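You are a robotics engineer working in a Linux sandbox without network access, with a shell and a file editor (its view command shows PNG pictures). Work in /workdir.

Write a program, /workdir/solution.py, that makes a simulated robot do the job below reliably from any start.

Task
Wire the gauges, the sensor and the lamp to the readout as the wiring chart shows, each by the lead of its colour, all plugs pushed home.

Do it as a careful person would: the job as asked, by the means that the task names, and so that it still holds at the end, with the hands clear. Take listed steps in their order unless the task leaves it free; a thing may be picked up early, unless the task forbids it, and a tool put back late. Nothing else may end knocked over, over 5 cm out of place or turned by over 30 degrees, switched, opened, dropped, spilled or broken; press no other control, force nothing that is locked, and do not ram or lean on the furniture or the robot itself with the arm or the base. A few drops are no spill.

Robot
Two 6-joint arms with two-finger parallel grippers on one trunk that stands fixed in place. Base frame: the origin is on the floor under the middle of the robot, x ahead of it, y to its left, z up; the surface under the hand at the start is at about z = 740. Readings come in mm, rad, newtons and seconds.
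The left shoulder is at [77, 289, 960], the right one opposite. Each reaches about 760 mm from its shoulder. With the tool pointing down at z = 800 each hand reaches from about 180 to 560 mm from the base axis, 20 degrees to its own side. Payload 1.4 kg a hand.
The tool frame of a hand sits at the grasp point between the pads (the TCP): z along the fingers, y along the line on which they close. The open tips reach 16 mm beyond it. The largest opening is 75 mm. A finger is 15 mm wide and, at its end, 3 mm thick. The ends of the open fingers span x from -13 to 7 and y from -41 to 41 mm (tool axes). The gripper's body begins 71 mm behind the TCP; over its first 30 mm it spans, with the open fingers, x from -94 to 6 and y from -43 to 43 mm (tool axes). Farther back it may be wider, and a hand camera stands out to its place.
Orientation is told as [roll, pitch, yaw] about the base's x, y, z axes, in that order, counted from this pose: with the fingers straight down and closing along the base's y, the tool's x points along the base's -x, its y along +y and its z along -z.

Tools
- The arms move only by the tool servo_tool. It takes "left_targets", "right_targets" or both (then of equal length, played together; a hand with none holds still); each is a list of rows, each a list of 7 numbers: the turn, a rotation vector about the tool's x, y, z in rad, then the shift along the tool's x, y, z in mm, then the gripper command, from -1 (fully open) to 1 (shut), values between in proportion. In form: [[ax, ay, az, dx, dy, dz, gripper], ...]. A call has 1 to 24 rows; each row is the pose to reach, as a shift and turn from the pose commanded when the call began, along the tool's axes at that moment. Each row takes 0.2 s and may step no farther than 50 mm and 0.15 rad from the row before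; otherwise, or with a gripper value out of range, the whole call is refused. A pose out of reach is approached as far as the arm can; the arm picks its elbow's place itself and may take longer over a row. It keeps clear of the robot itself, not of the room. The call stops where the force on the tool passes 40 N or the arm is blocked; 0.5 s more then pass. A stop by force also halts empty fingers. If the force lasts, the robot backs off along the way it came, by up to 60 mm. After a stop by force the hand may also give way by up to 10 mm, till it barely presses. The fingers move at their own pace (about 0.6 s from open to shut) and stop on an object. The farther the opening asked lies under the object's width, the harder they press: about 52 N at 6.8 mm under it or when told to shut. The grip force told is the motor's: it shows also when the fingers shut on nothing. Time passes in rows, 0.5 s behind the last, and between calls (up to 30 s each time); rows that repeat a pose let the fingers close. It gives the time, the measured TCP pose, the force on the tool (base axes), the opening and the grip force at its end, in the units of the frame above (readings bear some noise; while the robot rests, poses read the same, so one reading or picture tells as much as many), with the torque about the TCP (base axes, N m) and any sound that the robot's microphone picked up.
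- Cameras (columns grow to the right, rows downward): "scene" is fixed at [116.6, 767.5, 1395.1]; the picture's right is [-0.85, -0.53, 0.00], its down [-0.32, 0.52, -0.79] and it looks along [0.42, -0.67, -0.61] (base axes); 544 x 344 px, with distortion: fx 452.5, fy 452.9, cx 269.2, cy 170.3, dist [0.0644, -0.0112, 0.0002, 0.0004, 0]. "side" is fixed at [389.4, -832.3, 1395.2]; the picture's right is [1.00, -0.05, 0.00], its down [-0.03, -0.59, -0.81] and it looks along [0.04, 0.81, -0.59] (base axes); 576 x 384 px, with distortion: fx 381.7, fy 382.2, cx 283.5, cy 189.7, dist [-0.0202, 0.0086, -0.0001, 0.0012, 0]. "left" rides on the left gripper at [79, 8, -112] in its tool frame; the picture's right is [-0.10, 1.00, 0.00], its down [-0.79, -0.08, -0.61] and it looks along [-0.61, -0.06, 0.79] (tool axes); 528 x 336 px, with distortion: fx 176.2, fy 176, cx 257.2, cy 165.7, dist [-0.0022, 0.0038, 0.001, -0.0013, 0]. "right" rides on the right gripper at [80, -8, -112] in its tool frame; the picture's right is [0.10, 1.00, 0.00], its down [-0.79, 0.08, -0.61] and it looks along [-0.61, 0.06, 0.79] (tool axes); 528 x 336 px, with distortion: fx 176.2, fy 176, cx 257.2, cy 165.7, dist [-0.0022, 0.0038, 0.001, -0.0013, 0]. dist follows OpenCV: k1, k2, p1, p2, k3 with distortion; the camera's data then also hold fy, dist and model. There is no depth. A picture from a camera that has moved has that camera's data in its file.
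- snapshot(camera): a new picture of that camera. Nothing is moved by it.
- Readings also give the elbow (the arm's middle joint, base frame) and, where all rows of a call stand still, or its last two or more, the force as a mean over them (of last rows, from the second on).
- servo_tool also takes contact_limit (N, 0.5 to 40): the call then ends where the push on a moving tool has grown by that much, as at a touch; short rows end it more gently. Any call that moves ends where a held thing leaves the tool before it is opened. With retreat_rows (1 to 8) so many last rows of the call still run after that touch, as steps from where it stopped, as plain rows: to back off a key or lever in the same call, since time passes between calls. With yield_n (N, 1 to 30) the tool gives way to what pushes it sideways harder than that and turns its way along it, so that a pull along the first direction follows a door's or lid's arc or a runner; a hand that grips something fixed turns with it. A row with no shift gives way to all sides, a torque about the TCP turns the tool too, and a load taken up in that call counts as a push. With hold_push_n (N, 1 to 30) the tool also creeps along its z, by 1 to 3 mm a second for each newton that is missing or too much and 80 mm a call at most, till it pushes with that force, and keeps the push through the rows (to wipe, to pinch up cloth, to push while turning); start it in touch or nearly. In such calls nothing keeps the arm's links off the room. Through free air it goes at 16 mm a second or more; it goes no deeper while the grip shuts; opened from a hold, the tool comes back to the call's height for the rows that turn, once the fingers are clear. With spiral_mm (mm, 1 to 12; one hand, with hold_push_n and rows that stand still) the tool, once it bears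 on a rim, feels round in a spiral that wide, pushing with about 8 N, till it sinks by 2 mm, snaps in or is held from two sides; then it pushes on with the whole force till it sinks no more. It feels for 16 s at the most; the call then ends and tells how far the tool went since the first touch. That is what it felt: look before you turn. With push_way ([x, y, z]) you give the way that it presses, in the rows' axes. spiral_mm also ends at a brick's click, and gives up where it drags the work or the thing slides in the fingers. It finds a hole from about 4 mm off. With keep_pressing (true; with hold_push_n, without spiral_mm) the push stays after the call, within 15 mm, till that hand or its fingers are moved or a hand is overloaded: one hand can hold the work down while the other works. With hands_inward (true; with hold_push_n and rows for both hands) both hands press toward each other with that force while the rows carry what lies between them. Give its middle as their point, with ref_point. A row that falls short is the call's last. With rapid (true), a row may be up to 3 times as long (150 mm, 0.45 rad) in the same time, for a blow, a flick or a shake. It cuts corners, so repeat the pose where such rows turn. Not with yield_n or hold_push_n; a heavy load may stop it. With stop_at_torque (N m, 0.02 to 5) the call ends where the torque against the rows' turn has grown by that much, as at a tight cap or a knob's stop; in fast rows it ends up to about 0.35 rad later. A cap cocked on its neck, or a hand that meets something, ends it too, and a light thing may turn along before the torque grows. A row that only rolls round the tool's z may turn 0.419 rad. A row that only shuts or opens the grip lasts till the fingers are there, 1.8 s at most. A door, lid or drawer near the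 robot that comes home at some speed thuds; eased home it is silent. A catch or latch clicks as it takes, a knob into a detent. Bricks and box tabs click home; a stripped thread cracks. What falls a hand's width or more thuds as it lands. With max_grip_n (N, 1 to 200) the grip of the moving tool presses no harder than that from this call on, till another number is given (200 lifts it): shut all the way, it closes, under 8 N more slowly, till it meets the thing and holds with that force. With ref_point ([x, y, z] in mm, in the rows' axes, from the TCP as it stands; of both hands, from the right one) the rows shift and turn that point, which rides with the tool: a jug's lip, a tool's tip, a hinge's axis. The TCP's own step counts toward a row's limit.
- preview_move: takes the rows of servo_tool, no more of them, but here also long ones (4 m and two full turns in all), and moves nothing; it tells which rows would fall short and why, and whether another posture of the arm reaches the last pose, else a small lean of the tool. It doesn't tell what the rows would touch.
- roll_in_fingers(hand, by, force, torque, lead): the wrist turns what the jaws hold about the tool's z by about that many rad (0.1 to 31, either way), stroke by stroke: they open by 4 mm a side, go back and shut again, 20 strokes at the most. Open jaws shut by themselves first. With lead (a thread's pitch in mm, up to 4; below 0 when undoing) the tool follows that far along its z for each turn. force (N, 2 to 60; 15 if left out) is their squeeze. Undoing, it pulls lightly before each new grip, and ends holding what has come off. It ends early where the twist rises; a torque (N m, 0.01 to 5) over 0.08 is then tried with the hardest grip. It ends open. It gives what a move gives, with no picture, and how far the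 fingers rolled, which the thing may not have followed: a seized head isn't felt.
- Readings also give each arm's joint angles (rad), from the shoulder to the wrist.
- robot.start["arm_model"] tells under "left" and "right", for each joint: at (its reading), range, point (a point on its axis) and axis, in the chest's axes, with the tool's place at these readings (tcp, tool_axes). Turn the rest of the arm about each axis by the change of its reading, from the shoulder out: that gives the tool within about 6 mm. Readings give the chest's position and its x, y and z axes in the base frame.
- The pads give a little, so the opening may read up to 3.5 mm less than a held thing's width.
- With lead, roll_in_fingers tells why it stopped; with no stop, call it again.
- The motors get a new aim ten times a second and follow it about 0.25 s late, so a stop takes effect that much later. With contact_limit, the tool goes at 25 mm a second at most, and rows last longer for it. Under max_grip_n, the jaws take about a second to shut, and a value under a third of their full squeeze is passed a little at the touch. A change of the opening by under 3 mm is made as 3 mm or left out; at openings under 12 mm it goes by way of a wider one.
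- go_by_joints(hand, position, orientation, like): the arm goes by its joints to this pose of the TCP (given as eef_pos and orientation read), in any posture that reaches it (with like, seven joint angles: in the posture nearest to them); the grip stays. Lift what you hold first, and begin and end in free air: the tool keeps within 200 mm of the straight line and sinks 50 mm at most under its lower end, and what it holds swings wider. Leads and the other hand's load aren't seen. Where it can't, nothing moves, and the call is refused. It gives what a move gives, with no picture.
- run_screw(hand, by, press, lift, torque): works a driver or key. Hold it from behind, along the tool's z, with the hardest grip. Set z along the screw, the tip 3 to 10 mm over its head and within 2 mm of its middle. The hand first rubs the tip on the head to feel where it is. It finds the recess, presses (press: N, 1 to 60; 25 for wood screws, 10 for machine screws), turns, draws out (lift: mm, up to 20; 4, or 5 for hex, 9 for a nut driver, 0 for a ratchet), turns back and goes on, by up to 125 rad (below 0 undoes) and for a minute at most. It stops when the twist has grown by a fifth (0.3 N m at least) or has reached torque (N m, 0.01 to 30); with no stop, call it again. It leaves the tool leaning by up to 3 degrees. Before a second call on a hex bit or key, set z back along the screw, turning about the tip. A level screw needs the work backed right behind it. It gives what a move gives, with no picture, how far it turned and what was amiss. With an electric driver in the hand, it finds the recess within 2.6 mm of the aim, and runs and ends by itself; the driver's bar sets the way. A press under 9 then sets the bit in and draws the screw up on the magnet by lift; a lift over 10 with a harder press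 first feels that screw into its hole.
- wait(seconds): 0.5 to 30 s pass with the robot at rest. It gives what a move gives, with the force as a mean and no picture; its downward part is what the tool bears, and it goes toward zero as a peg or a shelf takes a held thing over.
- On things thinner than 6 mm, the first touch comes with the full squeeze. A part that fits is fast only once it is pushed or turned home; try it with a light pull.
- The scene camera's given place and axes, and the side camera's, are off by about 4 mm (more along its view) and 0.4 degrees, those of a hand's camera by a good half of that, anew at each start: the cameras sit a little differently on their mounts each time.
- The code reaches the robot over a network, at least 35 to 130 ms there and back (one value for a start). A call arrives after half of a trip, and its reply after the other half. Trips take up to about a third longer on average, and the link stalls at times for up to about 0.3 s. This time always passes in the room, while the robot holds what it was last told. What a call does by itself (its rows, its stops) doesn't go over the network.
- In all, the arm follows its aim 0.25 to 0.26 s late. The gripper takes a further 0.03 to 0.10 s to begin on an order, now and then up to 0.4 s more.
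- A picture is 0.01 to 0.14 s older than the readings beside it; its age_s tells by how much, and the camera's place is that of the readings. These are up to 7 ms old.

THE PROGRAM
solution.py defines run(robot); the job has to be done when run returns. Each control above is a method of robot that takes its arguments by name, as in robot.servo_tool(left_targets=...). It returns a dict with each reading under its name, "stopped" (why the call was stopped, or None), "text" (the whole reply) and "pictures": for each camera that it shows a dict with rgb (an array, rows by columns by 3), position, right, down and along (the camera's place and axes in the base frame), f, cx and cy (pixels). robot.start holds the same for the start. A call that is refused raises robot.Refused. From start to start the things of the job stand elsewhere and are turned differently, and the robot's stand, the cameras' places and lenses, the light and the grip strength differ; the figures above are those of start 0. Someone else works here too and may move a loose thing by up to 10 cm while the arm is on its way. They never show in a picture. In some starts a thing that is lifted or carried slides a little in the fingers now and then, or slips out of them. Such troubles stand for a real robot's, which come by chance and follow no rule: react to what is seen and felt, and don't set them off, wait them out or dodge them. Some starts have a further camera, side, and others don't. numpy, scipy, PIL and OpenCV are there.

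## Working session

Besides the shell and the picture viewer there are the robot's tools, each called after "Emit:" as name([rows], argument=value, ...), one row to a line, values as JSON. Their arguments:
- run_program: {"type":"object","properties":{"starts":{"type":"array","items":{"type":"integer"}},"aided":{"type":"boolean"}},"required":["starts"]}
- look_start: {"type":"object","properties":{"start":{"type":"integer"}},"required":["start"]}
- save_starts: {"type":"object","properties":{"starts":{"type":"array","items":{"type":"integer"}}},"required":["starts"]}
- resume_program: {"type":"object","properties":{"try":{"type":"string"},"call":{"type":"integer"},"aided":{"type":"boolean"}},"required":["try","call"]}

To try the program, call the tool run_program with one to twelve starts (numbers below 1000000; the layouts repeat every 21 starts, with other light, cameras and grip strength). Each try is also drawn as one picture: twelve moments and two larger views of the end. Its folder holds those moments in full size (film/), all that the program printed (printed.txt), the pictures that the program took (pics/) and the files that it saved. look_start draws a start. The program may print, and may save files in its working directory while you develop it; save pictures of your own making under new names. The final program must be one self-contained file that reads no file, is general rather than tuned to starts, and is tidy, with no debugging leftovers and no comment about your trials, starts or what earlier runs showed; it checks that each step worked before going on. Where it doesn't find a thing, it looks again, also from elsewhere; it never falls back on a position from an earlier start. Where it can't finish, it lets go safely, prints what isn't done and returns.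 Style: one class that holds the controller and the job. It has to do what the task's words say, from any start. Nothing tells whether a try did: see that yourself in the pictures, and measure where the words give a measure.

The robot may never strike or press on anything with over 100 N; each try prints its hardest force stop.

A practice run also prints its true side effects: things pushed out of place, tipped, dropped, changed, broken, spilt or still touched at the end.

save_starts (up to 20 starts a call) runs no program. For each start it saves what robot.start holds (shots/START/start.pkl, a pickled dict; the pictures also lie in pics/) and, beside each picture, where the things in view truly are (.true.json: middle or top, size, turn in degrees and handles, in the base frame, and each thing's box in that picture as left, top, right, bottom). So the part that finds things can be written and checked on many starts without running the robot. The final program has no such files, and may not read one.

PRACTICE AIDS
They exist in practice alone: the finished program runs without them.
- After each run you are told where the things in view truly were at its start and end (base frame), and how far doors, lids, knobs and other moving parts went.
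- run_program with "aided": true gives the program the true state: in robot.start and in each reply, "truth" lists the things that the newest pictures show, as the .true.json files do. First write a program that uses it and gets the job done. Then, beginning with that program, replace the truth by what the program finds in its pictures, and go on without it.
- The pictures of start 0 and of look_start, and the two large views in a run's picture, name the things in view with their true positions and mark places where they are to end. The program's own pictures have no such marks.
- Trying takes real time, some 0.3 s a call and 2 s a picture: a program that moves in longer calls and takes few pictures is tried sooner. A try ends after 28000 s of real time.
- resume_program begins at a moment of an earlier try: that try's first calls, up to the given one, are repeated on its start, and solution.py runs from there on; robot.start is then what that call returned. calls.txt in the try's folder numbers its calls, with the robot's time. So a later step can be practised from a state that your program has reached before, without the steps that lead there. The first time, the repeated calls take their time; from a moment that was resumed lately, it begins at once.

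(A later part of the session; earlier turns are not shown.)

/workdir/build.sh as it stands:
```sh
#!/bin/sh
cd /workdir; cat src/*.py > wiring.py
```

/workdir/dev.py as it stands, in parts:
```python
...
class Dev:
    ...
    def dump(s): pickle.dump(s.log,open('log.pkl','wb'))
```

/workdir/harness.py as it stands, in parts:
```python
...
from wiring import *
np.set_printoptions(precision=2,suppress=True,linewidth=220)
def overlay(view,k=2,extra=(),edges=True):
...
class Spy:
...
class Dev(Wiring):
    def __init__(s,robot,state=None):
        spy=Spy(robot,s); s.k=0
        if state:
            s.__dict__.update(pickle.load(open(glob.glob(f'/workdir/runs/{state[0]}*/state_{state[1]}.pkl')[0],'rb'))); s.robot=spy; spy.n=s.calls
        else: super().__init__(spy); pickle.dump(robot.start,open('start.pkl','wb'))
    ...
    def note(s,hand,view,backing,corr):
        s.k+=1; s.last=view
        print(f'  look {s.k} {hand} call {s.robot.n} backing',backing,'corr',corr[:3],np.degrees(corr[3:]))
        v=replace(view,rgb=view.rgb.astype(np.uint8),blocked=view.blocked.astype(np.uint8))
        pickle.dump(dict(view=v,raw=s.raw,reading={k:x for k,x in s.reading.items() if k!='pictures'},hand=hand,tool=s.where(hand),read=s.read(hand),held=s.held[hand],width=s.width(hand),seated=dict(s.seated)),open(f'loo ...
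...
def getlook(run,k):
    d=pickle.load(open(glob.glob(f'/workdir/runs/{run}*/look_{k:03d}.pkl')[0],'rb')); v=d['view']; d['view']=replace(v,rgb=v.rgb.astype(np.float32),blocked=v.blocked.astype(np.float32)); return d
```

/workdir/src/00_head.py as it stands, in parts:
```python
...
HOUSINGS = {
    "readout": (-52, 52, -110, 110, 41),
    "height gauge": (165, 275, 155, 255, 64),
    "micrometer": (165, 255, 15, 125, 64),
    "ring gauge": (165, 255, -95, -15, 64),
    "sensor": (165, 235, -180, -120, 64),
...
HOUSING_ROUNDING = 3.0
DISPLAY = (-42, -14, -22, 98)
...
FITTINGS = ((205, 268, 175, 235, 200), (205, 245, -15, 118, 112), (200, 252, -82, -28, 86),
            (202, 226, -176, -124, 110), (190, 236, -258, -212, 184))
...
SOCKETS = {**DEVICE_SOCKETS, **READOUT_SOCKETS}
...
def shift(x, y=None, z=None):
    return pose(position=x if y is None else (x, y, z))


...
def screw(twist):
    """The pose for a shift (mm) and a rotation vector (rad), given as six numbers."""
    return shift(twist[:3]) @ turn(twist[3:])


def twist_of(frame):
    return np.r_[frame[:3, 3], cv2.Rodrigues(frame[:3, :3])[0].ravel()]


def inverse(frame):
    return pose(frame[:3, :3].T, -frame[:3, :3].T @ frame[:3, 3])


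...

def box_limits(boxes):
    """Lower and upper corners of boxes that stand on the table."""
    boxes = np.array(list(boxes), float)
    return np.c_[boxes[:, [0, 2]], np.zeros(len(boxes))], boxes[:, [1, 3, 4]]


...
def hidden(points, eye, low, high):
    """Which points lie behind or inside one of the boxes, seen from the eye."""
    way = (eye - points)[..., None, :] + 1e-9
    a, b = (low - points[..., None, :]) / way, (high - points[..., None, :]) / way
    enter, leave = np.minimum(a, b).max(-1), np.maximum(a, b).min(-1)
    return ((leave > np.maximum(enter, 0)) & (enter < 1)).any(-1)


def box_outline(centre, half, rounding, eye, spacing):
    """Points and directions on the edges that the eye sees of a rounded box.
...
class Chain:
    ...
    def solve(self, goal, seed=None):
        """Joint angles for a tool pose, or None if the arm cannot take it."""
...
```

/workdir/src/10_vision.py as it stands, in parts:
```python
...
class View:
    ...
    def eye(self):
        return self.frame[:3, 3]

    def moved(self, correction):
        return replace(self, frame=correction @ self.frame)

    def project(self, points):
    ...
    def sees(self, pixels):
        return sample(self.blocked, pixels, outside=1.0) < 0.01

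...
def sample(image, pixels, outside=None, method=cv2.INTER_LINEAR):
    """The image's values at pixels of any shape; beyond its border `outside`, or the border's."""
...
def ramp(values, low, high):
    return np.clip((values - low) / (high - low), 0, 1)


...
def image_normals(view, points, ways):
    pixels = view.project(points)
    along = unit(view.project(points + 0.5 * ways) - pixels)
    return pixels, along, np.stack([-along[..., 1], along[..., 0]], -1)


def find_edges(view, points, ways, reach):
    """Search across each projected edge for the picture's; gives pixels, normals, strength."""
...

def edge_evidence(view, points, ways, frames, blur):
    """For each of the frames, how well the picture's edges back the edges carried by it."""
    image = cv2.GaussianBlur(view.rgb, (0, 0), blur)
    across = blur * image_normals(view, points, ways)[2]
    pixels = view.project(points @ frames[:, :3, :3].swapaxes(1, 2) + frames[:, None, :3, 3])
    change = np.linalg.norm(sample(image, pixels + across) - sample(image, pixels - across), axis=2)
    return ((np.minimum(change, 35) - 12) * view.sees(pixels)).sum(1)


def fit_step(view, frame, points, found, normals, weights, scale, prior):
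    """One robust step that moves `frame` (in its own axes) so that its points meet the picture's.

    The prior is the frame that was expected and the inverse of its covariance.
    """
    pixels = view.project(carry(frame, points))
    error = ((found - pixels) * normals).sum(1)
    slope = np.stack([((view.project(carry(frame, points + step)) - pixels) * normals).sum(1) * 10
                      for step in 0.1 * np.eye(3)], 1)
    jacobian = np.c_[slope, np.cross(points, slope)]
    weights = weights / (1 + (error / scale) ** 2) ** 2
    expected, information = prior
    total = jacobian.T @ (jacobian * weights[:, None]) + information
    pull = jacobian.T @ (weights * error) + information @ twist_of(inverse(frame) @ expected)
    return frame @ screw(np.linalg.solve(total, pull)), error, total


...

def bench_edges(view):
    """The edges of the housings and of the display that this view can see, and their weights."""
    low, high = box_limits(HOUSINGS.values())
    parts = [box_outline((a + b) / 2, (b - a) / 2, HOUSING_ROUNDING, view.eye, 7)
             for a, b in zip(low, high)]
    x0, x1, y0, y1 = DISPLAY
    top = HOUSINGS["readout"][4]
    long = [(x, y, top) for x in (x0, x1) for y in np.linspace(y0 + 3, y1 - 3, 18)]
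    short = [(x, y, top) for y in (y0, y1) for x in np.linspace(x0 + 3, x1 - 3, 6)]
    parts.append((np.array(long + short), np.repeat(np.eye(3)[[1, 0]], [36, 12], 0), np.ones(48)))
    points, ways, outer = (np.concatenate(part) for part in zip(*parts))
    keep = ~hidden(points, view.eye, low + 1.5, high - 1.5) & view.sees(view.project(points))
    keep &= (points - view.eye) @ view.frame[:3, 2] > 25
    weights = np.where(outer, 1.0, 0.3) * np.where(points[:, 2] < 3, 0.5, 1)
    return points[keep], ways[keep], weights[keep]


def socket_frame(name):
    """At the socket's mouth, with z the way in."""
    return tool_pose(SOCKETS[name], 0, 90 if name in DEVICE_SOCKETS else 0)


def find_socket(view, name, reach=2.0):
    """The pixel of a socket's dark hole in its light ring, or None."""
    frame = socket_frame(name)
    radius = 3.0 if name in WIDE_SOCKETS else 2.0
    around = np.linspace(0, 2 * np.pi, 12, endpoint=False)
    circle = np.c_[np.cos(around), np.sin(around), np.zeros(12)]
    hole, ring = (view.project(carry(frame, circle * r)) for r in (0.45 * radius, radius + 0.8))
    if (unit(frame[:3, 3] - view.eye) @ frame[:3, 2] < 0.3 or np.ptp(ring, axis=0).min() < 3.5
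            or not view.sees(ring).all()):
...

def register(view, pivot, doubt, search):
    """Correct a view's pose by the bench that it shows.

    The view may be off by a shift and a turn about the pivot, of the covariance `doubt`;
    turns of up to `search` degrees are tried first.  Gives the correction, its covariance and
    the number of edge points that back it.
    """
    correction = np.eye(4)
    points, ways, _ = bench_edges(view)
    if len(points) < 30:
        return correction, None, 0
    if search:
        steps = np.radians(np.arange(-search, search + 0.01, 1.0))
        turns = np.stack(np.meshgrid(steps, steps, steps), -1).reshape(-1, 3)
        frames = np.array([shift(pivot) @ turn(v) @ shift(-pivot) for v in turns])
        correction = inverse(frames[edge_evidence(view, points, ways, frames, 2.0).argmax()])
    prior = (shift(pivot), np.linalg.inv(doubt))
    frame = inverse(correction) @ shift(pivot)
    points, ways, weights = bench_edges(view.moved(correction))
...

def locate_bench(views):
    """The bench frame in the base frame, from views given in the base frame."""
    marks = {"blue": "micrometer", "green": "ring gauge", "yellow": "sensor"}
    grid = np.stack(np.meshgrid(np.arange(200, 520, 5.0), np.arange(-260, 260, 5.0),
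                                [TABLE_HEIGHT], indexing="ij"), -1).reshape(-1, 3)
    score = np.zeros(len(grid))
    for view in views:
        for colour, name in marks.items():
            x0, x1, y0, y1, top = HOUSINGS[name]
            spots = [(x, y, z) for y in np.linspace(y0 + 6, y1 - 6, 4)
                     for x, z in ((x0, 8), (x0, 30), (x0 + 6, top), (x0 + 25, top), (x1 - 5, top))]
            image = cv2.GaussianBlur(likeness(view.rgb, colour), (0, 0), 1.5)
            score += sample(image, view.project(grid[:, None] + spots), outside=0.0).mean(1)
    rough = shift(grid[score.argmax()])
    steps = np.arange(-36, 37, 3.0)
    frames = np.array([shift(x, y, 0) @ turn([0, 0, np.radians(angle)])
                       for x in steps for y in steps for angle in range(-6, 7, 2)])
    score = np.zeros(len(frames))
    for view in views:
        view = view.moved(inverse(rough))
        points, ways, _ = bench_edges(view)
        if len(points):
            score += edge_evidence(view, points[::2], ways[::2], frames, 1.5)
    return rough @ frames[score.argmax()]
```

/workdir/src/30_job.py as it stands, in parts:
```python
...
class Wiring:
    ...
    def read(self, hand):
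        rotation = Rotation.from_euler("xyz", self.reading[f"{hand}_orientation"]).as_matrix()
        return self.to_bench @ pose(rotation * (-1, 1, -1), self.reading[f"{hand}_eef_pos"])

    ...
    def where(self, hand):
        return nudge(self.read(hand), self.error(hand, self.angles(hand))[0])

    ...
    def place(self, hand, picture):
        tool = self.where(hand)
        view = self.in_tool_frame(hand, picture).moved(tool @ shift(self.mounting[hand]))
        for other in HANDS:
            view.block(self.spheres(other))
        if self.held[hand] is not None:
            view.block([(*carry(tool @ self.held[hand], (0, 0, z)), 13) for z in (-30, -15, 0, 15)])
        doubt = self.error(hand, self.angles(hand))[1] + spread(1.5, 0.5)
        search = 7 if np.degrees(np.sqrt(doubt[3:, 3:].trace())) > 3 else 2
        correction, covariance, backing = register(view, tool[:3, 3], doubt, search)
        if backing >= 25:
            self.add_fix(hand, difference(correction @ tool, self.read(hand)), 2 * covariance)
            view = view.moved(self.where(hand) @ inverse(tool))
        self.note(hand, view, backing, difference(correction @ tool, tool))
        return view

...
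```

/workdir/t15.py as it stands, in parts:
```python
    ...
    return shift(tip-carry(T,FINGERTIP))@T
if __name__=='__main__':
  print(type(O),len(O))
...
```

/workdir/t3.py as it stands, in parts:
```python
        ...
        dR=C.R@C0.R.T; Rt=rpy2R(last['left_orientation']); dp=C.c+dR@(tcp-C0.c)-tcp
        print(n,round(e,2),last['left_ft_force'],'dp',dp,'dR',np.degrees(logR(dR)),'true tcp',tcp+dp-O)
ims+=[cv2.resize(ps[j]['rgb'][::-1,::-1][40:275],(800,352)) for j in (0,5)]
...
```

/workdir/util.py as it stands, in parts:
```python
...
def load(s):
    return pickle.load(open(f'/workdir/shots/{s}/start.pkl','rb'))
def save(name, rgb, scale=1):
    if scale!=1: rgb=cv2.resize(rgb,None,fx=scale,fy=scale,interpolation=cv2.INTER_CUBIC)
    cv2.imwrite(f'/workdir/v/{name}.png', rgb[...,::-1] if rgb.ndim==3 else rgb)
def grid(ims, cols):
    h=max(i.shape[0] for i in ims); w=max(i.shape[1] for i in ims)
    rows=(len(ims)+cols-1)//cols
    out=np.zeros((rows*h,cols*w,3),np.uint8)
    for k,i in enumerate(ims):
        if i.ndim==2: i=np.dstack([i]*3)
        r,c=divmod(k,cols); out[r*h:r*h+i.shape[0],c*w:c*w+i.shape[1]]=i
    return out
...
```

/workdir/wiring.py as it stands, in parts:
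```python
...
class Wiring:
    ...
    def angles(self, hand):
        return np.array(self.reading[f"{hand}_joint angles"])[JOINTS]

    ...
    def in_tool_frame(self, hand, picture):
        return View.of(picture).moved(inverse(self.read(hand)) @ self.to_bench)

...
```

Emit:
run_program(starts=[1,3,9,17])

```text
start 1: the program ran to its end; ended at 138 s after 91 calls; force stops 0; side effects: none; picture: runs/012_start1/film.png
truly, at the start (base frame, mm): yellow lead middle [360.0, 188.0, 743.0]; yellow plug middle [359.0, 74.0, 748.0], turned 66.0 degrees; yellow plug middle [284.0, 103.0, 748.0], turned 84.0 degrees; red lead middle [526.0, 358.0, 743.0]; red plug middle [589.0, 263.0, 748.0], turned 98.0 degrees; red plug middle [511.0, 245.0, 748.0], turned 118.0 degrees; blue lead middle [372.0, -532.0, 743.0]; blue plug middle [432.0, -436.0, 748.0], turned 85.0 degrees; blue plug middle [354.0, -420.0, 748.0], turned 83.0 degrees; black lead middle [734.0, -473.0, 743.0]; black plug middle [752.0, -363.0, 748.0], turned 100.0 degrees; black plug middle [674.0, -380.0, 748.0], turned 94.0 degrees; orange lead middle [428.0, -373.0, 744.0]; orange plug middle [430.0, -268.0, 748.0], turned 153.0 degrees; orange plug middle [356.0, -297.0, 748.0], turned 66.0 degrees
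truly, at the end (base frame, mm): yellow lead middle [360.0, 188.0, 743.0]; yellow plug middle [359.0, 74.0, 748.0], turned 66.0 degrees; yellow plug middle [284.0, 103.0, 748.0], turned 84.0 degrees; red lead middle [526.0, 358.0, 743.0]; red plug middle [589.0, 263.0, 748.0], turned 98.0 degrees; red plug middle [511.0, 245.0, 748.0], turned 118.0 degrees; blue lead middle [372.0, -532.0, 743.0]; blue plug middle [432.0, -436.0, 748.0], turned 85.0 degrees; blue plug middle [354.0, -420.0, 748.0], turned 83.0 degrees; black lead middle [734.0, -473.0, 743.0]; black plug middle [752.0, -363.0, 748.0], turned 100.0 degrees; black plug middle [674.0, -380.0, 748.0], turned 94.0 degrees; orange lead middle [428.0, -373.0, 744.0]; orange plug middle [430.0, -268.0, 748.0], turned 153.0 degrees; orange plug middle [356.0, -297.0, 748.0], turned 66.0 degrees
26 backing 268 corr [ 0.83  0.67 -0.35] [ 0.22 -0.16  0.33]
  look 15 left call 28 backing 181 corr [-0.33 -2.06 -0.88] [ 0.02 -0.32 -0.12]
  look 16 left call 30 backing 138 corr [-1.13 -1.21  1.45] [ 0.15 -0.17 -0.1 ]
  look 17 left call 32 backing 85 corr [-0.23 -0.57  0.84] [-0.02  0.22  0.07]
  look 18 left call 34 backing 73 corr [1.41 0.12 1.45] [-0.13  0.84  0.12]
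  look 19 left call 36 backing 75 corr [-0.23  0.83 -0.99] [-0.12 -0.82 -0.02]
  look 20 left call 38 backing 238 corr [-0.6   1.61 -1.82] [ 0.51  0.04 -0.2 ]
  look 21 left call 40 backing 151 corr [0.31 0.99 0.49] [ 0.2  -0.46  0.17]
  look 22 left call 42 backing 316 corr [-0.36  2.48 -2.04] [ 0.33 -0.12  0.28]
the left hand finds no free way [30.  0. 90.]
  look 23 left call 44 backing 239 corr [ 1.13  1.12 -0.61] [ 0.2  -0.24  0.2 ]
  look 24 right call 47 backing 329 corr [-0.61  0.95 -1.27] [-0.12  0.12  0.01]
  look 25 right call 49 backing 231 corr [ 0.89  0.42 -0.66] [ 0.23 -1.41 -0.36]
  look 26 right call 51 backing 227 corr [ 0.72 -0.73  1.13] [-0.24  0.18 -0.26]
  look 27 right call 53 backing 307 corr [0.8  1.04 0.17] [-0.03  0.27  0.13]
  look 28 right call 55 backing 240 corr [ 0.89  0.98 -0.58] [-0.   -0.11  0.17]
  look 29 right call 58 backing 109 corr [-0.77 -0.38  1.29] [ 0.77  0.69 -0.19]
  look 30 right call 60 backing 79 corr [-0.67 -1.   -0.53] [ 0.17  0.07 -0.04]
  look 31 right call 63 backing 87 corr [1.28 1.29 1.55] [-0.05  0.11  0.12]
  look 32 right call 65 backing 73 corr [0.19 0.18 0.27] [-0.11  0.11 -0.01]
  look 33 right call 67 backing 119 corr [-0.27 -0.41  1.29] [-0.1   0.11 -0.36]
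  look 34 right call 69 backing 98 corr [ 0.28 -0.49 -0.79] [-0.   -0.18  0.01]
  look 35 right call 71 backing 71 corr [ 0.11 -1.23  0.38] [-0.06 -0.01 -0.19]
  look 36 right call 73 backing 68 corr [ 0.08 -0.71 -0.21] [-0.05  0.07 -0.1 ]
  look 37 right call 75 backing 287 corr [-1.12  0.54 -0.51] [-0.03 -0.   -0.02]
  look 38 right call 77 backing 222 corr [-0.01  0.96  0.15] [-0.07 -0.04  0.03]
  look 39 right call 80 backing 257 corr [-0.68 -0.12 -0.98] [-0.42  0.17  0.2 ]
  look 40 right call 82 backing 193 corr [-0.2  -0.95  0.74] [ 0.06 -0.14 -0.23]
  look 41 right call 84 backing 155 corr [-0.47  0.35 -1.52] [-0.01 -0.73  0.03]
  look 42 right call 86 backing 283 corr [ 1.   -0.73 -0.82] [-0.3   0.04  0.19]
  look 43 right call 88 backing 288 corr [ 0.72 -1.1   0.61] [ 0.02 -0.04 -0.12]
  look 44 right call 90 backing 170 corr [0.38 0.35 0.55] [-0.21 -0.02  0.12]

start 3: the program ran to its end; ended at 135 s after 91 calls; force stops 0; side effects: none; picture: runs/012_start3/film.png
truly, at the start (base frame, mm): yellow lead middle [491.0, 188.0, 743.0]; yellow plug middle [523.0, 76.0, 748.0], turned 85.0 degrees; yellow plug middle [444.0, 88.0, 748.0], turned 98.0 degrees; red lead middle [593.0, 348.0, 743.0]; red plug middle [606.0, 236.0, 748.0], turned 71.0 degrees; red plug middle [528.0, 255.0, 748.0], turned 62.0 degrees; blue lead middle [535.0, -464.0, 743.0]; blue plug middle [542.0, -351.0, 748.0], turned 114.0 degrees; blue plug middle [466.0, -374.0, 748.0], turned 112.0 degrees; black lead middle [681.0, -519.0, 743.0]; black plug middle [701.0, -410.0, 748.0], turned 99.0 degrees; black plug middle [623.0, -425.0, 748.0], turned 93.0 degrees; orange lead middle [380.0, -347.0, 743.0]; orange plug middle [413.0, -241.0, 748.0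], turned 97.0 degrees; orange plug middle [333.0, -247.0, 748.0], turned 97.0 degrees
truly, at the end (base frame, mm): yellow lead middle [491.0, 188.0, 743.0]; yellow plug middle [523.0, 76.0, 748.0], turned 85.0 degrees; yellow plug middle [444.0, 88.0, 748.0], turned 98.0 degrees; red lead middle [593.0, 348.0, 743.0]; red plug middle [606.0, 236.0, 748.0], turned 71.0 degrees; red plug middle [528.0, 255.0, 748.0], turned 62.0 degrees; blue lead middle [535.0, -464.0, 743.0]; blue plug middle [542.0, -351.0, 748.0], turned 114.0 degrees; blue plug middle [466.0, -374.0, 748.0], turned 112.0 degrees; black lead middle [681.0, -519.0, 743.0]; black plug middle [701.0, -410.0, 748.0], turned 99.0 degrees; black plug middle [623.0, -425.0, 748.0], turned 93.0 degrees; orange lead middle [380.0, -347.0, 743.0]; orange plug middle [413.0, -241.0, 748.0], turned 97.0 degrees; orange plug middle [333.0, -247.0, 748.0], turned 97.0 degrees
65 -0.68] [0.29 0.12 0.34]
  look 15 left call 29 backing 217 corr [-0.53  1.39  0.01] [-0.02  0.02  0.32]
  look 16 left call 31 backing 57 corr [-0.55  1.8  -1.71] [-0.31 -0.05 -0.01]
  look 17 left call 33 backing 57 corr [ 0.23 -0.19 -0.69] [-0.12 -0.33 -0.05]
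  look 18 left call 35 backing 293 corr [ 0.54 -0.25 -0.17] [ 0.29 -0.11  0.22]
  look 19 left call 37 backing 219 corr [ 0.76  0.51 -0.11] [ 0.02 -0.05  0.  ]
  look 20 left call 39 backing 238 corr [-0.4   0.53 -0.73] [ 0.35  0.14 -0.14]
  look 21 left call 41 backing 141 corr [-0.25  0.41  0.23] [ 0.14 -0.19  0.24]
  look 22 left call 43 backing 322 corr [ 0.18  0.55 -0.19] [ 0.21 -0.04 -0.01]
  look 23 left call 45 backing 232 corr [-2.99  6.08 -6.43] [1.27 1.49 0.31]
  look 24 left call 47 backing 239 corr [0.97 0.05 0.86] [ 0.32 -0.28  0.06]
  look 25 right call 50 backing 332 corr [-0.91  0.55 -0.66] [-0.21  0.17 -0.03]
  look 26 right call 52 backing 99 corr [-2.64  1.1  -2.98] [ 0.42 -0.8  -0.1 ]
  look 27 right call 54 backing 117 corr [-0.35 -0.73  1.16] [-0.38 -0.03 -0.24]
  look 28 right call 56 backing 268 corr [ 0.1  -0.16  0.79] [-0.34 -0.11 -0.32]
  look 29 right call 58 backing 240 corr [1.6  0.92 0.19] [-0.08  0.12  0.06]
  look 30 right call 60 backing 97 corr [-0.55  1.12  0.66] [0.28 0.08 0.24]
  look 31 right call 62 backing 65 corr [-0.29  0.23  0.32] [ 0.07  0.14 -0.16]
  look 32 right call 64 backing 181 corr [-0.29 -1.43  0.05] [-0.08 -0.31 -0.12]
  look 33 right call 66 backing 164 corr [0.7  0.1  0.73] [-0.22  0.33  0.06]
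  look 34 right call 68 backing 53 corr [-0.48  1.14  0.67] [0.05 0.46 0.2 ]
  look 35 right call 70 backing 55 corr [-0.48 -0.69  0.54] [ 0.03  0.08 -0.14]
  look 36 right call 72 backing 132 corr [ 0.13 -0.23  1.39] [-0.3   0.33 -0.02]
  look 37 right call 74 backing 115 corr [ 0.3   0.28 -0.29] [-0.08 -0.09  0.04]
  look 38 right call 76 backing 121 corr [-1.54 -0.95 -4.37] [ 1.5  -0.57 -0.22]
  look 39 right call 78 backing 156 corr [0.59 0.57 0.4 ] [-0.65 -0.3   0.04]
  look 40 right call 80 backing 244 corr [-0.33 -0.57  0.64] [-0.37  0.4   0.2 ]
  look 41 right call 82 backing 200 corr [ 0.39 -0.94  0.31] [-0.13  0.18 -0.3 ]
  look 42 right call 84 backing 169 corr [-0.   -0.51 -0.46] [-0.12 -0.55 -0.11]
  look 43 right call 86 backing 295 corr [ 0.29 -0.61 -1.28] [-0.33  0.06  0.19]
  look 44 right call 88 backing 304 corr [ 0.56 -1.07 -0.43] [-0.07 -0.06 -0.11]
  look 45 right call 90 backing 170 corr [-1.14  0.82  0.97] [-0.5  -0.26  0.33]

start 9: the program ran to its end; ended at 134 s after 91 calls; force stops 0; side effects: none; picture: runs/012_start9/film.png
truly, at the start (base frame, mm): yellow lead middle [350.0, 318.0, 745.0]; yellow plug middle [319.0, 215.0, 748.0], turned 24.0 degrees; yellow plug middle [252.0, 257.0, 748.0], turned 80.0 degrees; red lead middle [415.0, 390.0, 743.0]; red plug middle [444.0, 280.0, 748.0], turned 71.0 degrees; red plug middle [364.0, 288.0, 748.0], turned 96.0 degrees; blue lead middle [408.0, -394.0, 743.0]; blue plug middle [454.0, -290.0, 748.0], turned 93.0 degrees; blue plug middle [375.0, -285.0, 748.0], turned 153.0 degrees; black lead middle [604.0, -305.0, 743.0]; black plug middle [684.0, -228.0, 748.0], turned 63.0 degrees; black plug middle [612.0, -194.0, 748.0], turned 58.0 degrees;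 orange lead middle [352.0, -308.0, 743.0]; orange plug middle [373.0, -193.0, 748.0], turned 57.0 degrees; orange plug middle [310.0, -241.0, 748.0], turned -158.0 degrees; wiring chart middle [719.0, 160.0, 903.0], turned -100.0 degrees
truly, at the end (base frame, mm): yellow lead middle [350.0, 318.0, 745.0]; yellow plug middle [319.0, 215.0, 748.0], turned 24.0 degrees; yellow plug middle [252.0, 257.0, 748.0], turned 80.0 degrees; red lead middle [415.0, 390.0, 743.0]; red plug middle [444.0, 280.0, 748.0], turned 71.0 degrees; red plug middle [364.0, 288.0, 748.0], turned 96.0 degrees; blue lead middle [408.0, -394.0, 743.0]; blue plug middle [454.0, -290.0, 748.0], turned 93.0 degrees; blue plug middle [375.0, -285.0, 748.0], turned 153.0 degrees; black lead middle [604.0, -305.0, 743.0]; black plug middle [684.0, -228.0, 748.0], turned 63.0 degrees; black plug middle [612.0, -194.0, 748.0], turned 58.0 degrees; orange lead middle [352.0, -308.0, 743.0]; orange plug middle [373.0, -193.0, 748.0], turned 57.0 degrees; orange plug middle [310.0, -241.0, 748.0], turned -158.0 degrees
6 -3.43] [-2.21  0.67 -0.99]
  look 15 left call 28 backing 155 corr [3.82 0.41 0.22] [-0.01  0.15 -1.52]
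  look 16 left call 30 backing 260 corr [ 0.83 -1.51 -0.49] [ 1.09 -1.3  -0.1 ]
  look 17 left call 32 backing 204 corr [ 0.24 -1.28 -0.16] [ 0.41 -0.59 -0.23]
  look 18 left call 35 backing 77 corr [-0.43  0.52  1.66] [0.26 0.19 0.43]
  look 19 left call 37 backing 74 corr [-0.07  0.13  0.89] [ 0.18 -0.2   0.04]
  look 20 left call 39 backing 255 corr [ 1.85  1.97 -0.02] [ 0.65 -0.05 -0.09]
  look 21 left call 41 backing 161 corr [-0.43  0.44  0.35] [0.05 0.04 0.03]
  look 22 left call 43 backing 317 corr [-0.52 -0.31 -1.03] [ 0.37 -0.21 -0.26]
  look 23 left call 45 backing 316 corr [ 0.26  0.46 -1.09] [ 0.14 -0.06  0.03]
  look 24 left call 47 backing 220 corr [-0.86  0.37 -0.2 ] [ 0.66 -0.67 -0.11]
  look 25 right call 50 backing 310 corr [-1.95  0.29  0.28] [-0.14  0.02 -0.  ]
  look 26 right call 52 backing 111 corr [ 0.85 -6.6   1.79] [1.5  1.45 0.32]
  look 27 right call 54 backing 77 corr [ 2.8  -2.06  2.09] [0.99 0.52 2.12]
  look 28 right call 56 backing 248 corr [1.55 0.92 0.58] [-0.57  0.05 -0.28]
  look 29 right call 58 backing 210 corr [0.08 0.98 0.14] [-0.24  0.01  0.  ]
  look 30 right call 60 backing 180 corr [ 0.79  2.26 -1.39] [-0.26 -0.29 -0.1 ]
  look 31 right call 62 backing 180 corr [ 0.29  0.29 -0.87] [-0.05  0.   -0.05]
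  look 32 right call 64 backing 141 corr [-1.33  0.76 -2.85] [ 0.32 -2.34 -0.98]
  look 33 right call 66 backing 185 corr [-0.95 -0.13 -1.81] [-1.24 -0.65  0.17]
  look 34 right call 68 backing 135 corr [-3.23 -0.34 -1.82] [ 1.16 -0.82 -0.09]
  look 35 right call 70 backing 153 corr [ 0.16 -0.52  0.22] [-0.63 -0.01 -0.45]
  look 36 right call 72 backing 148 corr [-0.68 -1.79  0.97] [-0.    0.44 -0.28]
  look 37 right call 74 backing 109 corr [ 0.15 -0.3   0.21] [ 0.09  0.22 -0.06]
  look 38 right call 76 backing 139 corr [ 0.08  1.14 -1.03] [-0.11 -0.3  -0.18]
  look 39 right call 78 backing 121 corr [0.31 0.59 0.19] [-0.08  0.01 -0.09]
  look 40 right call 80 backing 246 corr [-0.5  -0.   -0.82] [-0.37  0.4   0.15]
  look 41 right call 82 backing 197 corr [ 0.87 -0.95  0.22] [-0.16 -0.14 -0.19]
  look 42 right call 84 backing 148 corr [-0.16  0.2  -0.29] [-0.08 -0.69  0.03]
  look 43 right call 86 backing 277 corr [-1.47  0.12 -3.26] [-0.44  0.36  0.02]
  look 44 right call 88 backing 270 corr [ 0.56 -0.52 -0.58] [-0.04  0.05 -0.13]
  look 45 right call 90 backing 167 corr [0.41 0.64 0.42] [-0.59 -0.06 -0.2 ]

start 17: the program ran to its end; ended at 137 s after 89 calls; force stops 0; side effects: none; picture: runs/012_start17/film.png
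truly, at the start (base frame, mm): yellow lead middle [388.0, 409.0, 743.0]; yellow plug middle [419.0, 299.0, 748.0], turned 82.0 degrees; yellow plug middle [339.0, 306.0, 748.0], turned 100.0 degrees; red lead middle [659.0, 508.0, 743.0]; red plug middle [630.0, 398.0, 748.0], turned 50.0 degrees; red plug middle [565.0, 444.0, 748.0], turned 70.0 degrees; blue lead middle [419.0, -319.0, 743.0]; blue plug middle [425.0, -206.0, 748.0], turned 115.0 degrees; blue plug middle [349.0, -230.0, 748.0], turned 113.0 degrees; black lead middle [719.0, -253.0, 743.0]; black plug middle [748.0, -145.0, 748.0], turned 94.0 degrees; black plug middle [669.0, -154.0, 748.0], turned 88.0 degrees; orange lead middle [420.0, -194.0, 743.0]; orange plug middle [450.0, -86.0, 748.0], turned 98.0 degrees; orange plug middle [370.0, -94.0, 748.0], turned 98.0 degrees
truly, at the end (base frame, mm): yellow lead middle [388.0, 409.0, 743.0]; yellow plug middle [419.0, 299.0, 748.0], turned 82.0 degrees; yellow plug middle [339.0, 306.0, 748.0], turned 100.0 degrees; red lead middle [659.0, 508.0, 743.0]; red plug middle [630.0, 398.0, 748.0], turned 50.0 degrees; red plug middle [565.0, 444.0, 748.0], turned 70.0 degrees; blue lead middle [419.0, -319.0, 743.0]; blue plug middle [425.0, -206.0, 748.0], turned 115.0 degrees; blue plug middle [349.0, -230.0, 748.0], turned 113.0 degrees; black lead middle [719.0, -253.0, 743.0]; black plug middle [748.0, -145.0, 748.0], turned 94.0 degrees; black plug middle [669.0, -154.0, 748.0], turned 88.0 degrees; orange lead middle [420.0, -194.0, 743.0]; orange plug middle [450.0, -86.0, 748.0], turned 98.0 degrees; orange plug middle [370.0, -94.0, 748.0], turned 98.0 degrees
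t call 26 backing 104 corr [ 0.55 -1.29  0.9 ] [-0.02  0.3   0.08]
  look 15 left call 28 backing 71 corr [ 0.65 -1.33  1.33] [ 0.18 -0.08 -0.16]
  look 16 left call 30 backing 173 corr [ 1.4  -3.45  2.09] [-0.41 -0.13 -0.1 ]
  look 17 left call 32 backing 112 corr [ 0.31 -0.82  1.04] [-0.03  0.02  0.07]
  look 18 left call 34 backing 238 corr [ 0.98 -2.93  1.04] [-0.05  0.51 -0.4 ]
  look 19 left call 36 backing 178 corr [-0.    0.3   0.62] [0.09 0.17 0.04]
  look 20 left call 39 backing 243 corr [ 2.32  1.29 -2.54] [ 0.73  0.33 -0.22]
  look 21 left call 41 backing 149 corr [-0.75 -0.09 -0.95] [0.05 0.03 0.26]
  look 22 left call 43 backing 317 corr [ 0.56  0.18 -0.02] [0.52 0.21 0.19]
  look 23 left call 45 backing 313 corr [ 0.63  0.93 -0.1 ] [0.14 0.05 0.07]
  look 24 left call 47 backing 214 corr [ 0.65  3.81 -0.22] [ 0.73  0.32 -0.18]
  look 25 right call 50 backing 331 corr [-1.61 -0.22  0.28] [-0.24  0.25  0.05]
  look 26 right call 52 backing 158 corr [-2.45 -4.41 -1.62] [-0.1  -1.21 -0.4 ]
  look 27 right call 54 backing 159 corr [0.96 0.16 0.42] [-0.67  0.65  0.23]
  look 28 right call 56 backing 58 corr [-1.06 -0.74  1.73] [ 0.12  0.12 -0.14]
  look 29 right call 58 backing 54 corr [-0.12 -0.8   0.55] [-0.01 -0.03 -0.02]
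  look 30 right call 60 backing 105 corr [ 0.93 -0.32  1.71] [ 0.49 -0.18 -0.01]
  look 31 right call 62 backing 98 corr [ 0.17 -0.28 -1.04] [ 0.11 -0.53  0.13]
  look 32 right call 64 backing 254 corr [-0.49  3.45  0.43] [0.4  0.43 0.14]
  look 33 right call 66 backing 187 corr [-1.9   1.02 -1.85] [ 1.15 -1.26 -0.86]
  look 34 right call 68 backing 150 corr [ 0.47  0.32 -5.19] [ 0.93 -1.1   0.54]
  look 35 right call 70 backing 161 corr [0.84 1.18 1.1 ] [-0.79  0.17  0.11]
  look 36 right call 72 backing 244 corr [-0.27  0.66  1.91] [-0.14  0.65 -0.03]
  look 37 right call 74 backing 217 corr [ 0.39  0.51 -0.25] [ 0.33 -0.48  0.22]
  look 38 right call 76 backing 256 corr [0.79 1.68 0.14] [0.39 0.14 0.02]
  look 39 right call 78 backing 217 corr [ 0.17  1.33 -0.05] [0.05 0.1  0.08]
  look 40 right call 80 backing 256 corr [ 0.29 -2.64 -1.47] [-0.63  0.16  0.24]
  look 41 right call 82 backing 187 corr [ 0.15 -0.11  0.55] [-0.06 -0.01 -0.17]
  look 42 right call 84 backing 161 corr [ 0.06 -0.61 -0.39] [ 0.06 -0.7   0.09]
the right hand finds no free way [30. 80. 90.]
  look 43 right call 86 backing 306 corr [ 0.26 -0.47 -1.57] [-0.27 -0.14 -0.08]
  look 44 right call 88 backing 166 corr [ 0.86 -0.82  0.36] [-1.15 -0.04 -0.11]
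```

```bash
cd /workdir && python - <<'E'
s=open('src/10_vision.py').read()
a=s.index('def edge_evidence'); b=s.index('def fit_step')
s=s[:a]+'''def edge_evidence(view, points, ways, weights, frames, blur):
    """For each of the frames, how well the picture's edges back the edges carried by it."""
    image = cv2.GaussianBlur(view.rgb, (0, 0), blur)
    across = blur * image_normals(view, points, ways)[2]
    pixels = view.project(points @ frames[:, :3, :3].swapaxes(1, 2) + frames[:, None, :3, 3])
    change = np.linalg.norm(sample(image, pixels + across) - sample(image, pixels - across), axis=2)
    return ((np.minimum(change, 35) - 12) * view.sees(pixels)) @ weights


'''+s[b:]
a=s.index('def bench_edges'); b=s.index('def socket_frame')
s=s[:a]+'''def bench_edges(view):
    """The edges of the housings and of the display that this view can see, and their weights.

    Edges that crowd together in the picture are easily mistaken and count for little.
    """
    low, high = box_limits(HOUSINGS.values())
    parts = [box_outline((a + b) / 2, (b - a) / 2, HOUSING_ROUNDING, view.eye, 4)
             for a, b in zip(low, high)]
    x0, x1, y0, y1 = DISPLAY
    top = HOUSINGS["readout"][4]
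    long = [(x, y, top) for x in (x0, x1) for y in np.linspace(y0 + 3, y1 - 3, 28)]
    short = [(x, y, top) for y in (y0, y1) for x in np.linspace(x0 + 3, x1 - 3, 7)]
    parts.append((np.array(long + short), np.repeat(np.eye(3)[[1, 0]], [56, 14], 0), np.ones(70)))
    points, ways, outer = (np.concatenate(part) for part in zip(*parts))
    keep = ~hidden(points, view.eye, low + 1.5, high - 1.5) & view.sees(view.project(points))
    keep &= ((points - view.eye) @ view.frame[:3, 2] > 25)
    keep &= ~hidden(points, view.eye, *box_limits(FITTINGS, HOUSINGS["lamp"][4]))
    points, ways, outer = points[keep], ways[keep], outer[keep]
    pixels, along, normal = image_normals(view, points, ways)
    apart = pixels - pixels[:, None]
    along, across = (np.abs(np.einsum("ijk,ik->ij", apart, way)) for way in (along, normal))
    in_line = ((along < 4) & (across < 0.7)).sum(1)
    beside = ((along < 4) & (across < 4)).sum(1) > in_line
    weights = np.where(outer, 1.0, 0.3) * np.where(points[:, 2] < 3, 0.7, 1)
    weights *= np.where(beside, 0.2, 1)
    keep = np.arange(len(points)) % np.maximum(in_line // 2, 1) == 0
    return points[keep], ways[keep], weights[keep]


'''+s[b:]
a=s.index('def register'); b=s.index('def locate_bench')
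s=s[:a]+'''def fit_bench(view, pivot, doubt, frame):
    """Fit the bench, first taken to have its pivot at `frame`, to the picture.

    Gives that frame, its covariance and the weight of the edges that back it.
    """
    prior = (shift(pivot), np.linalg.inv(doubt))
    points, ways, weights = bench_edges(view.moved(shift(pivot) @ inverse(frame)))
    if len(points) < 10:
        return frame, doubt, 0
    holes = {}
    for reach in (4, 3, 2.5, 2, 1.5, 1.5, 1.5):
        now = view.moved(shift(pivot) @ inverse(frame))
        found, normals, strength = find_edges(now, points, ways, reach)
        if reach == 2:
            holes = {name: find_socket(now, name) for name in SOCKETS}
            holes = {name: pixel for name, pixel in holes.items() if pixel is not None}
        spots = np.reshape([SOCKETS[name] for name in holes], (-1, 3)).repeat(2, 0)
        pixels = np.reshape(list(holes.values()), (-1, 2)).repeat(2, 0)
        trust = np.r_[weights * ramp(strength, 8, 30), np.full(len(spots), 6.0)]
        frame, error, total = fit_step(
            view, frame, np.vstack([points, spots]) - pivot, np.vstack([found, pixels]),
            np.vstack([normals, np.tile(np.eye(2), (len(holes), 1))]), 2 * trust, reach / 2, prior)
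    return frame, np.linalg.inv(total), trust @ np.exp(-(error / 0.7) ** 2)


def register(view, pivot, doubt):
    """Correct a view's pose by the bench that it shows.

    The view may be off by a shift and a turn about the pivot, of the covariance `doubt`.
    Gives the correction, its covariance and the weight of the edges that back it.
    """
    points, ways, weights = bench_edges(view)
    if len(points) < 10:
        return np.eye(4), doubt, 0
    root, dice = np.linalg.cholesky(doubt), np.random.default_rng(0)
    guess, starts = np.zeros(6), [shift(pivot)]
    for width, blur in ((1.3, 3.0), (0.4, 2.0), (0.15, 1.2)):
        draws = guess + width * dice.standard_normal((600, 6))
        frames = np.array([shift(pivot) @ screw(root @ draw) @ shift(-pivot) for draw in draws])
        score = edge_evidence(view, points, ways, weights, frames, blur) - 4 * (draws ** 2).sum(1)
        guess = draws[score.argmax()]
    starts.append(shift(pivot) @ screw(root @ guess))
    fits = [fit_bench(view, pivot, doubt, start) for start in starts]
    strain = [np.sum(np.linalg.solve(root, twist_of(shift(-pivot) @ fit[0])) ** 2) for fit in fits]
    frame, covariance, backing = fits[np.argmax([fit[2] for fit in fits] - 0.5 * np.array(strain))]
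    return shift(pivot) @ inverse(frame), covariance, backing


'''+s[b:]
s=s.replace('''        points, ways, _ = bench_edges(view)
        if len(points):
            score += edge_evidence(view, points[::2], ways[::2], frames, 1.5)''','''        points, ways, weights = bench_edges(view)
        if len(points):
            score += edge_evidence(view, points[::2], ways[::2], weights[::2], frames, 1.5)''')
open('src/10_vision.py','w').write(s)
s=open('src/00_head.py').read()
s=s.replace('''def box_limits(boxes):
    """Lower and upper corners of boxes that stand on the table."""''','''def box_limits(boxes, floor=0):
    """Lower and upper corners of boxes that stand on the table, or at this height."""''').replace("np.zeros(len(boxes))], boxes","np.full(len(boxes), floor)], boxes")
open('src/00_head.py','w').write(s)
s=open('src/30_job.py').read()
s=s.replace('''        search = 7 if np.degrees(np.sqrt(doubt[3:, 3:].trace())) > 3 else 2
''','').replace("doubt, search)","doubt)").replace("backing >= 25","backing >= 15")
open('src/30_job.py','w').write(s)
s=open('harness.py').read()
s=s.replace("np.set_printoptions(","""import builtins
LOG=[None]
def print(*a):
    if LOG[0] is None: builtins.print(*a)
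    else: builtins.print(*a,file=LOG[0],flush=True)
np.set_printoptions(""",1).replace("spy=Spy(robot,s); s.k=0","spy=Spy(robot,s); s.k=0; LOG[0]=open('log.txt','w')").replace("backing',backing,","backing',round(backing),")
open('harness.py','w').write(s)
E
./build.sh
cat > replay.py <<'E'
from harness import *; import sys, util
class R:
    def __init__(s,d): s.start=pickle.load(open(d+'/start.pkl','rb'))
class Rep(Wiring):
    def note(s,hand,view,backing,corr): s.out=(backing,corr)
def replay(d):
    j=Rep(R(d))
    for f in sorted(glob.glob(d+'/look_*.pkl')):
        L=pickle.load(open(f,'rb')); j.reading=L['reading']; j.held[L['hand']]=L['held']; j.seated=L['seated']
        v=j.place(L['hand'],L['raw']); yield int(f[-7:-4]),L['hand'],j,v
if __name__=='__main__':
    C=[];bad=[];keep=[];t0=time.time()
    for d in sorted(glob.glob('/workdir/runs/'+sys.argv[1]+'*')):
        seen={}
        for k,h,j,v in replay(d):
            b,c=j.out; c=np.r_[c[:3],np.degrees(c[3:])]; seen[h]=seen.get(h,0)+1; keep.append(v)
            if seen[h]>3:
                C.append(np.r_[c,b])
                if np.linalg.norm(c[:3])>4 or np.linalg.norm(c[3:])>1.3: print(d[-12:],k,round(b),c); bad.append(util.lab(overlay(v,1.5)[::-1,::-1],f'{d[-7:]} {k}'))
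    C=np.array(C); print(len(C),np.sqrt((C[:,:6]**2).mean(0)),C[:,:6].mean(0),np.percentile(C[:,6],[0,10,50]),time.time()-t0)
    if bad: util.save('a',util.grid(bad[:6],2))
    pickle.dump([replace(v,rgb=v.rgb.astype(np.uint8),blocked=v.blocked.astype(np.uint8)) for v in keep],open('/tmp/views.pkl','wb'))
E
python replay.py 012
```

```text
s/012_start1 6 85 [-2.02 -2.21 -1.76 -0.47 -2.06  0.22]
s/012_start3 23 348 [-3.83  6.89 -7.49  1.17  1.06  0.23]
154 [0.88 1.14 1.07 0.26 0.31 0.18] [ 0.   -0.03 -0.05  0.   -0.02 -0.01] [  0.    54.35 101.84] 60.0038845539093
```

View /workdir/v/a.png

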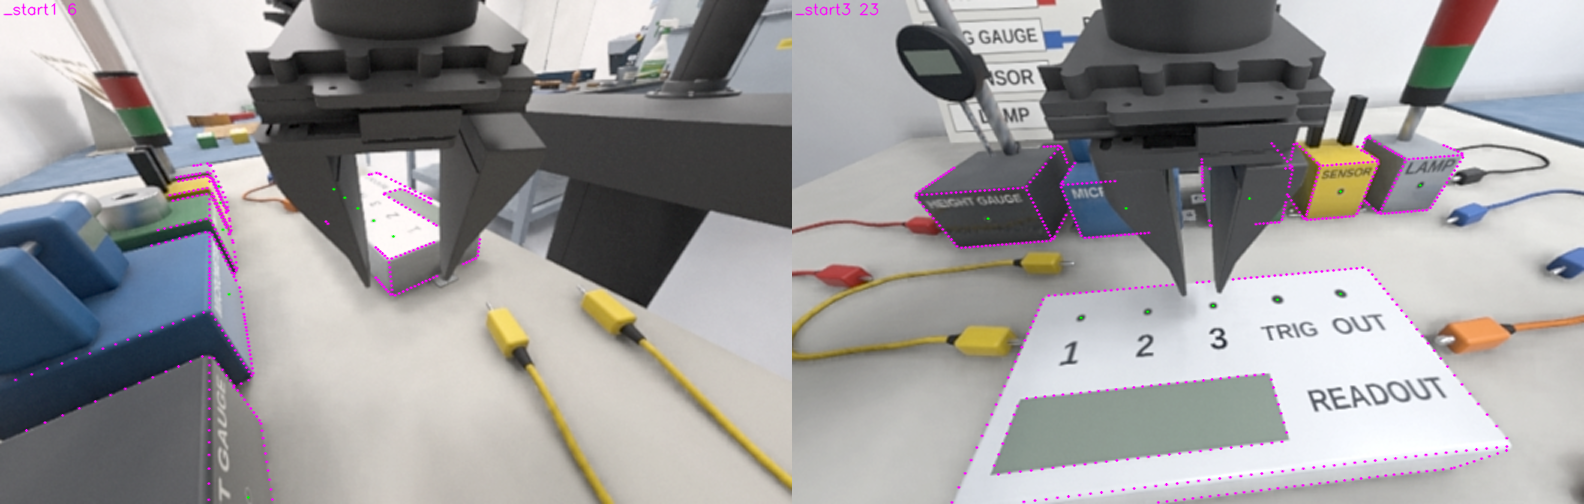

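```bash
cd /workdir && python - <<'E'
from harness import *
for k in (21,22,23,24):
    L=getlook('012_start3',k); print(L['reading']['left_joint angles'],L['read'][:3,3],L['reading']['left_ft_force'],L['reading']['stopped'],L['raw'].get('age_s'),L['reading']['text'][-200:].replace('\n','|'))
E
```

```text
[0.422, 0.595, 0.0, 1.969, -0.164, 1.838, 0.363] [105.2 197.9  62.4] [0.6, -0.3, 0.7] None 0.038 |right_elbow: [134.0, -350.9, 1214.9]|left joints allow a turn about the tool's z of: [2.443, -1.745]|chest position: [-0.1, 0.1, 960.1]|chest axes: [[1.0, 0.0, 0.0], [0.0, 1.0, 0.0], [0.0, 0.0, 1.0]]
[0.74, 0.916, 0.0, 1.073, 0.908, 1.717, 0.75] [22.8 25.4 92.9] [-0.4, -0.6, 0.6] None 0.027 |right_elbow: [134.0, -350.9, 1214.9]|left joints allow a turn about the tool's z of: [2.793, -1.222]|chest position: [-0.1, 0.1, 960.1]|chest axes: [[1.0, 0.0, 0.0], [0.0, 1.0, 0.0], [0.0, 0.0, 1.0]]
[0.794, 1.091, 0.0, 0.752, 1.058, 1.714, 0.817] [ 22.2 -16.8  90.1] [-1.9, 1.4, -0.1] None 0.035 |right_elbow: [134.0, -350.9, 1214.9]|left joints allow a turn about the tool's z of: [2.967, -1.222]|chest position: [-0.1, 0.1, 960.1]|chest axes: [[1.0, 0.0, 0.0], [0.0, 1.0, 0.0], [0.0, 0.0, 1.0]]
[0.71, 0.572, 0.0, 1.733, 0.635, 1.447, -0.824] [-33.2 115.2  77.8] [-0.9, 1.9, -0.1] None 0.03 |right_elbow: [134.0, -350.9, 1214.9]|left joints allow a turn about the tool's z of: [1.222, -2.967]|chest position: [-0.1, 0.1, 960.1]|chest axes: [[1.0, 0.0, 0.0], [0.0, 1.0, 0.0], [0.0, 0.0, 1.0]]
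```

```bash
cd /workdir && python - <<'E'
from replay import *
for k,h,j,v in replay('/workdir/runs/012_start3'):
    if 19<k<25:
        f=j.in_tool_frame(h,pickle.load(open(f'/workdir/runs/012_start3/look_{k:03d}.pkl','rb'))['raw']).frame; e=j.error(h,j.angles(h))[0]
        print(k,f[:3,3],e[:3],np.degrees(e[3:]),j.reading['t'])
    if k>25: break
E
```

```text
20 [  79.94    7.76 -111.36] [  7.78  11.77 -11.53] [ 4.45  4.06 -1.39] 53.7
21 [  79.92    7.46 -111.41] [  5.91   7.52 -11.9 ] [ 3.19  4.81 -1.03] 56.3
22 [  79.92    7.38 -110.97] [ 7.17 15.45 -2.71] [ 4.03  3.73 -1.58] 59.8
23 [  79.99    7.55 -111.48] [  3.99  23.11 -10.42] [ 5.32  4.57 -1.32] 62.0
24 [  79.25    7.66 -111.13] [ 9.55 15.14 -1.67] [ 3.24  3.41 -1.4 ] 67.3
```

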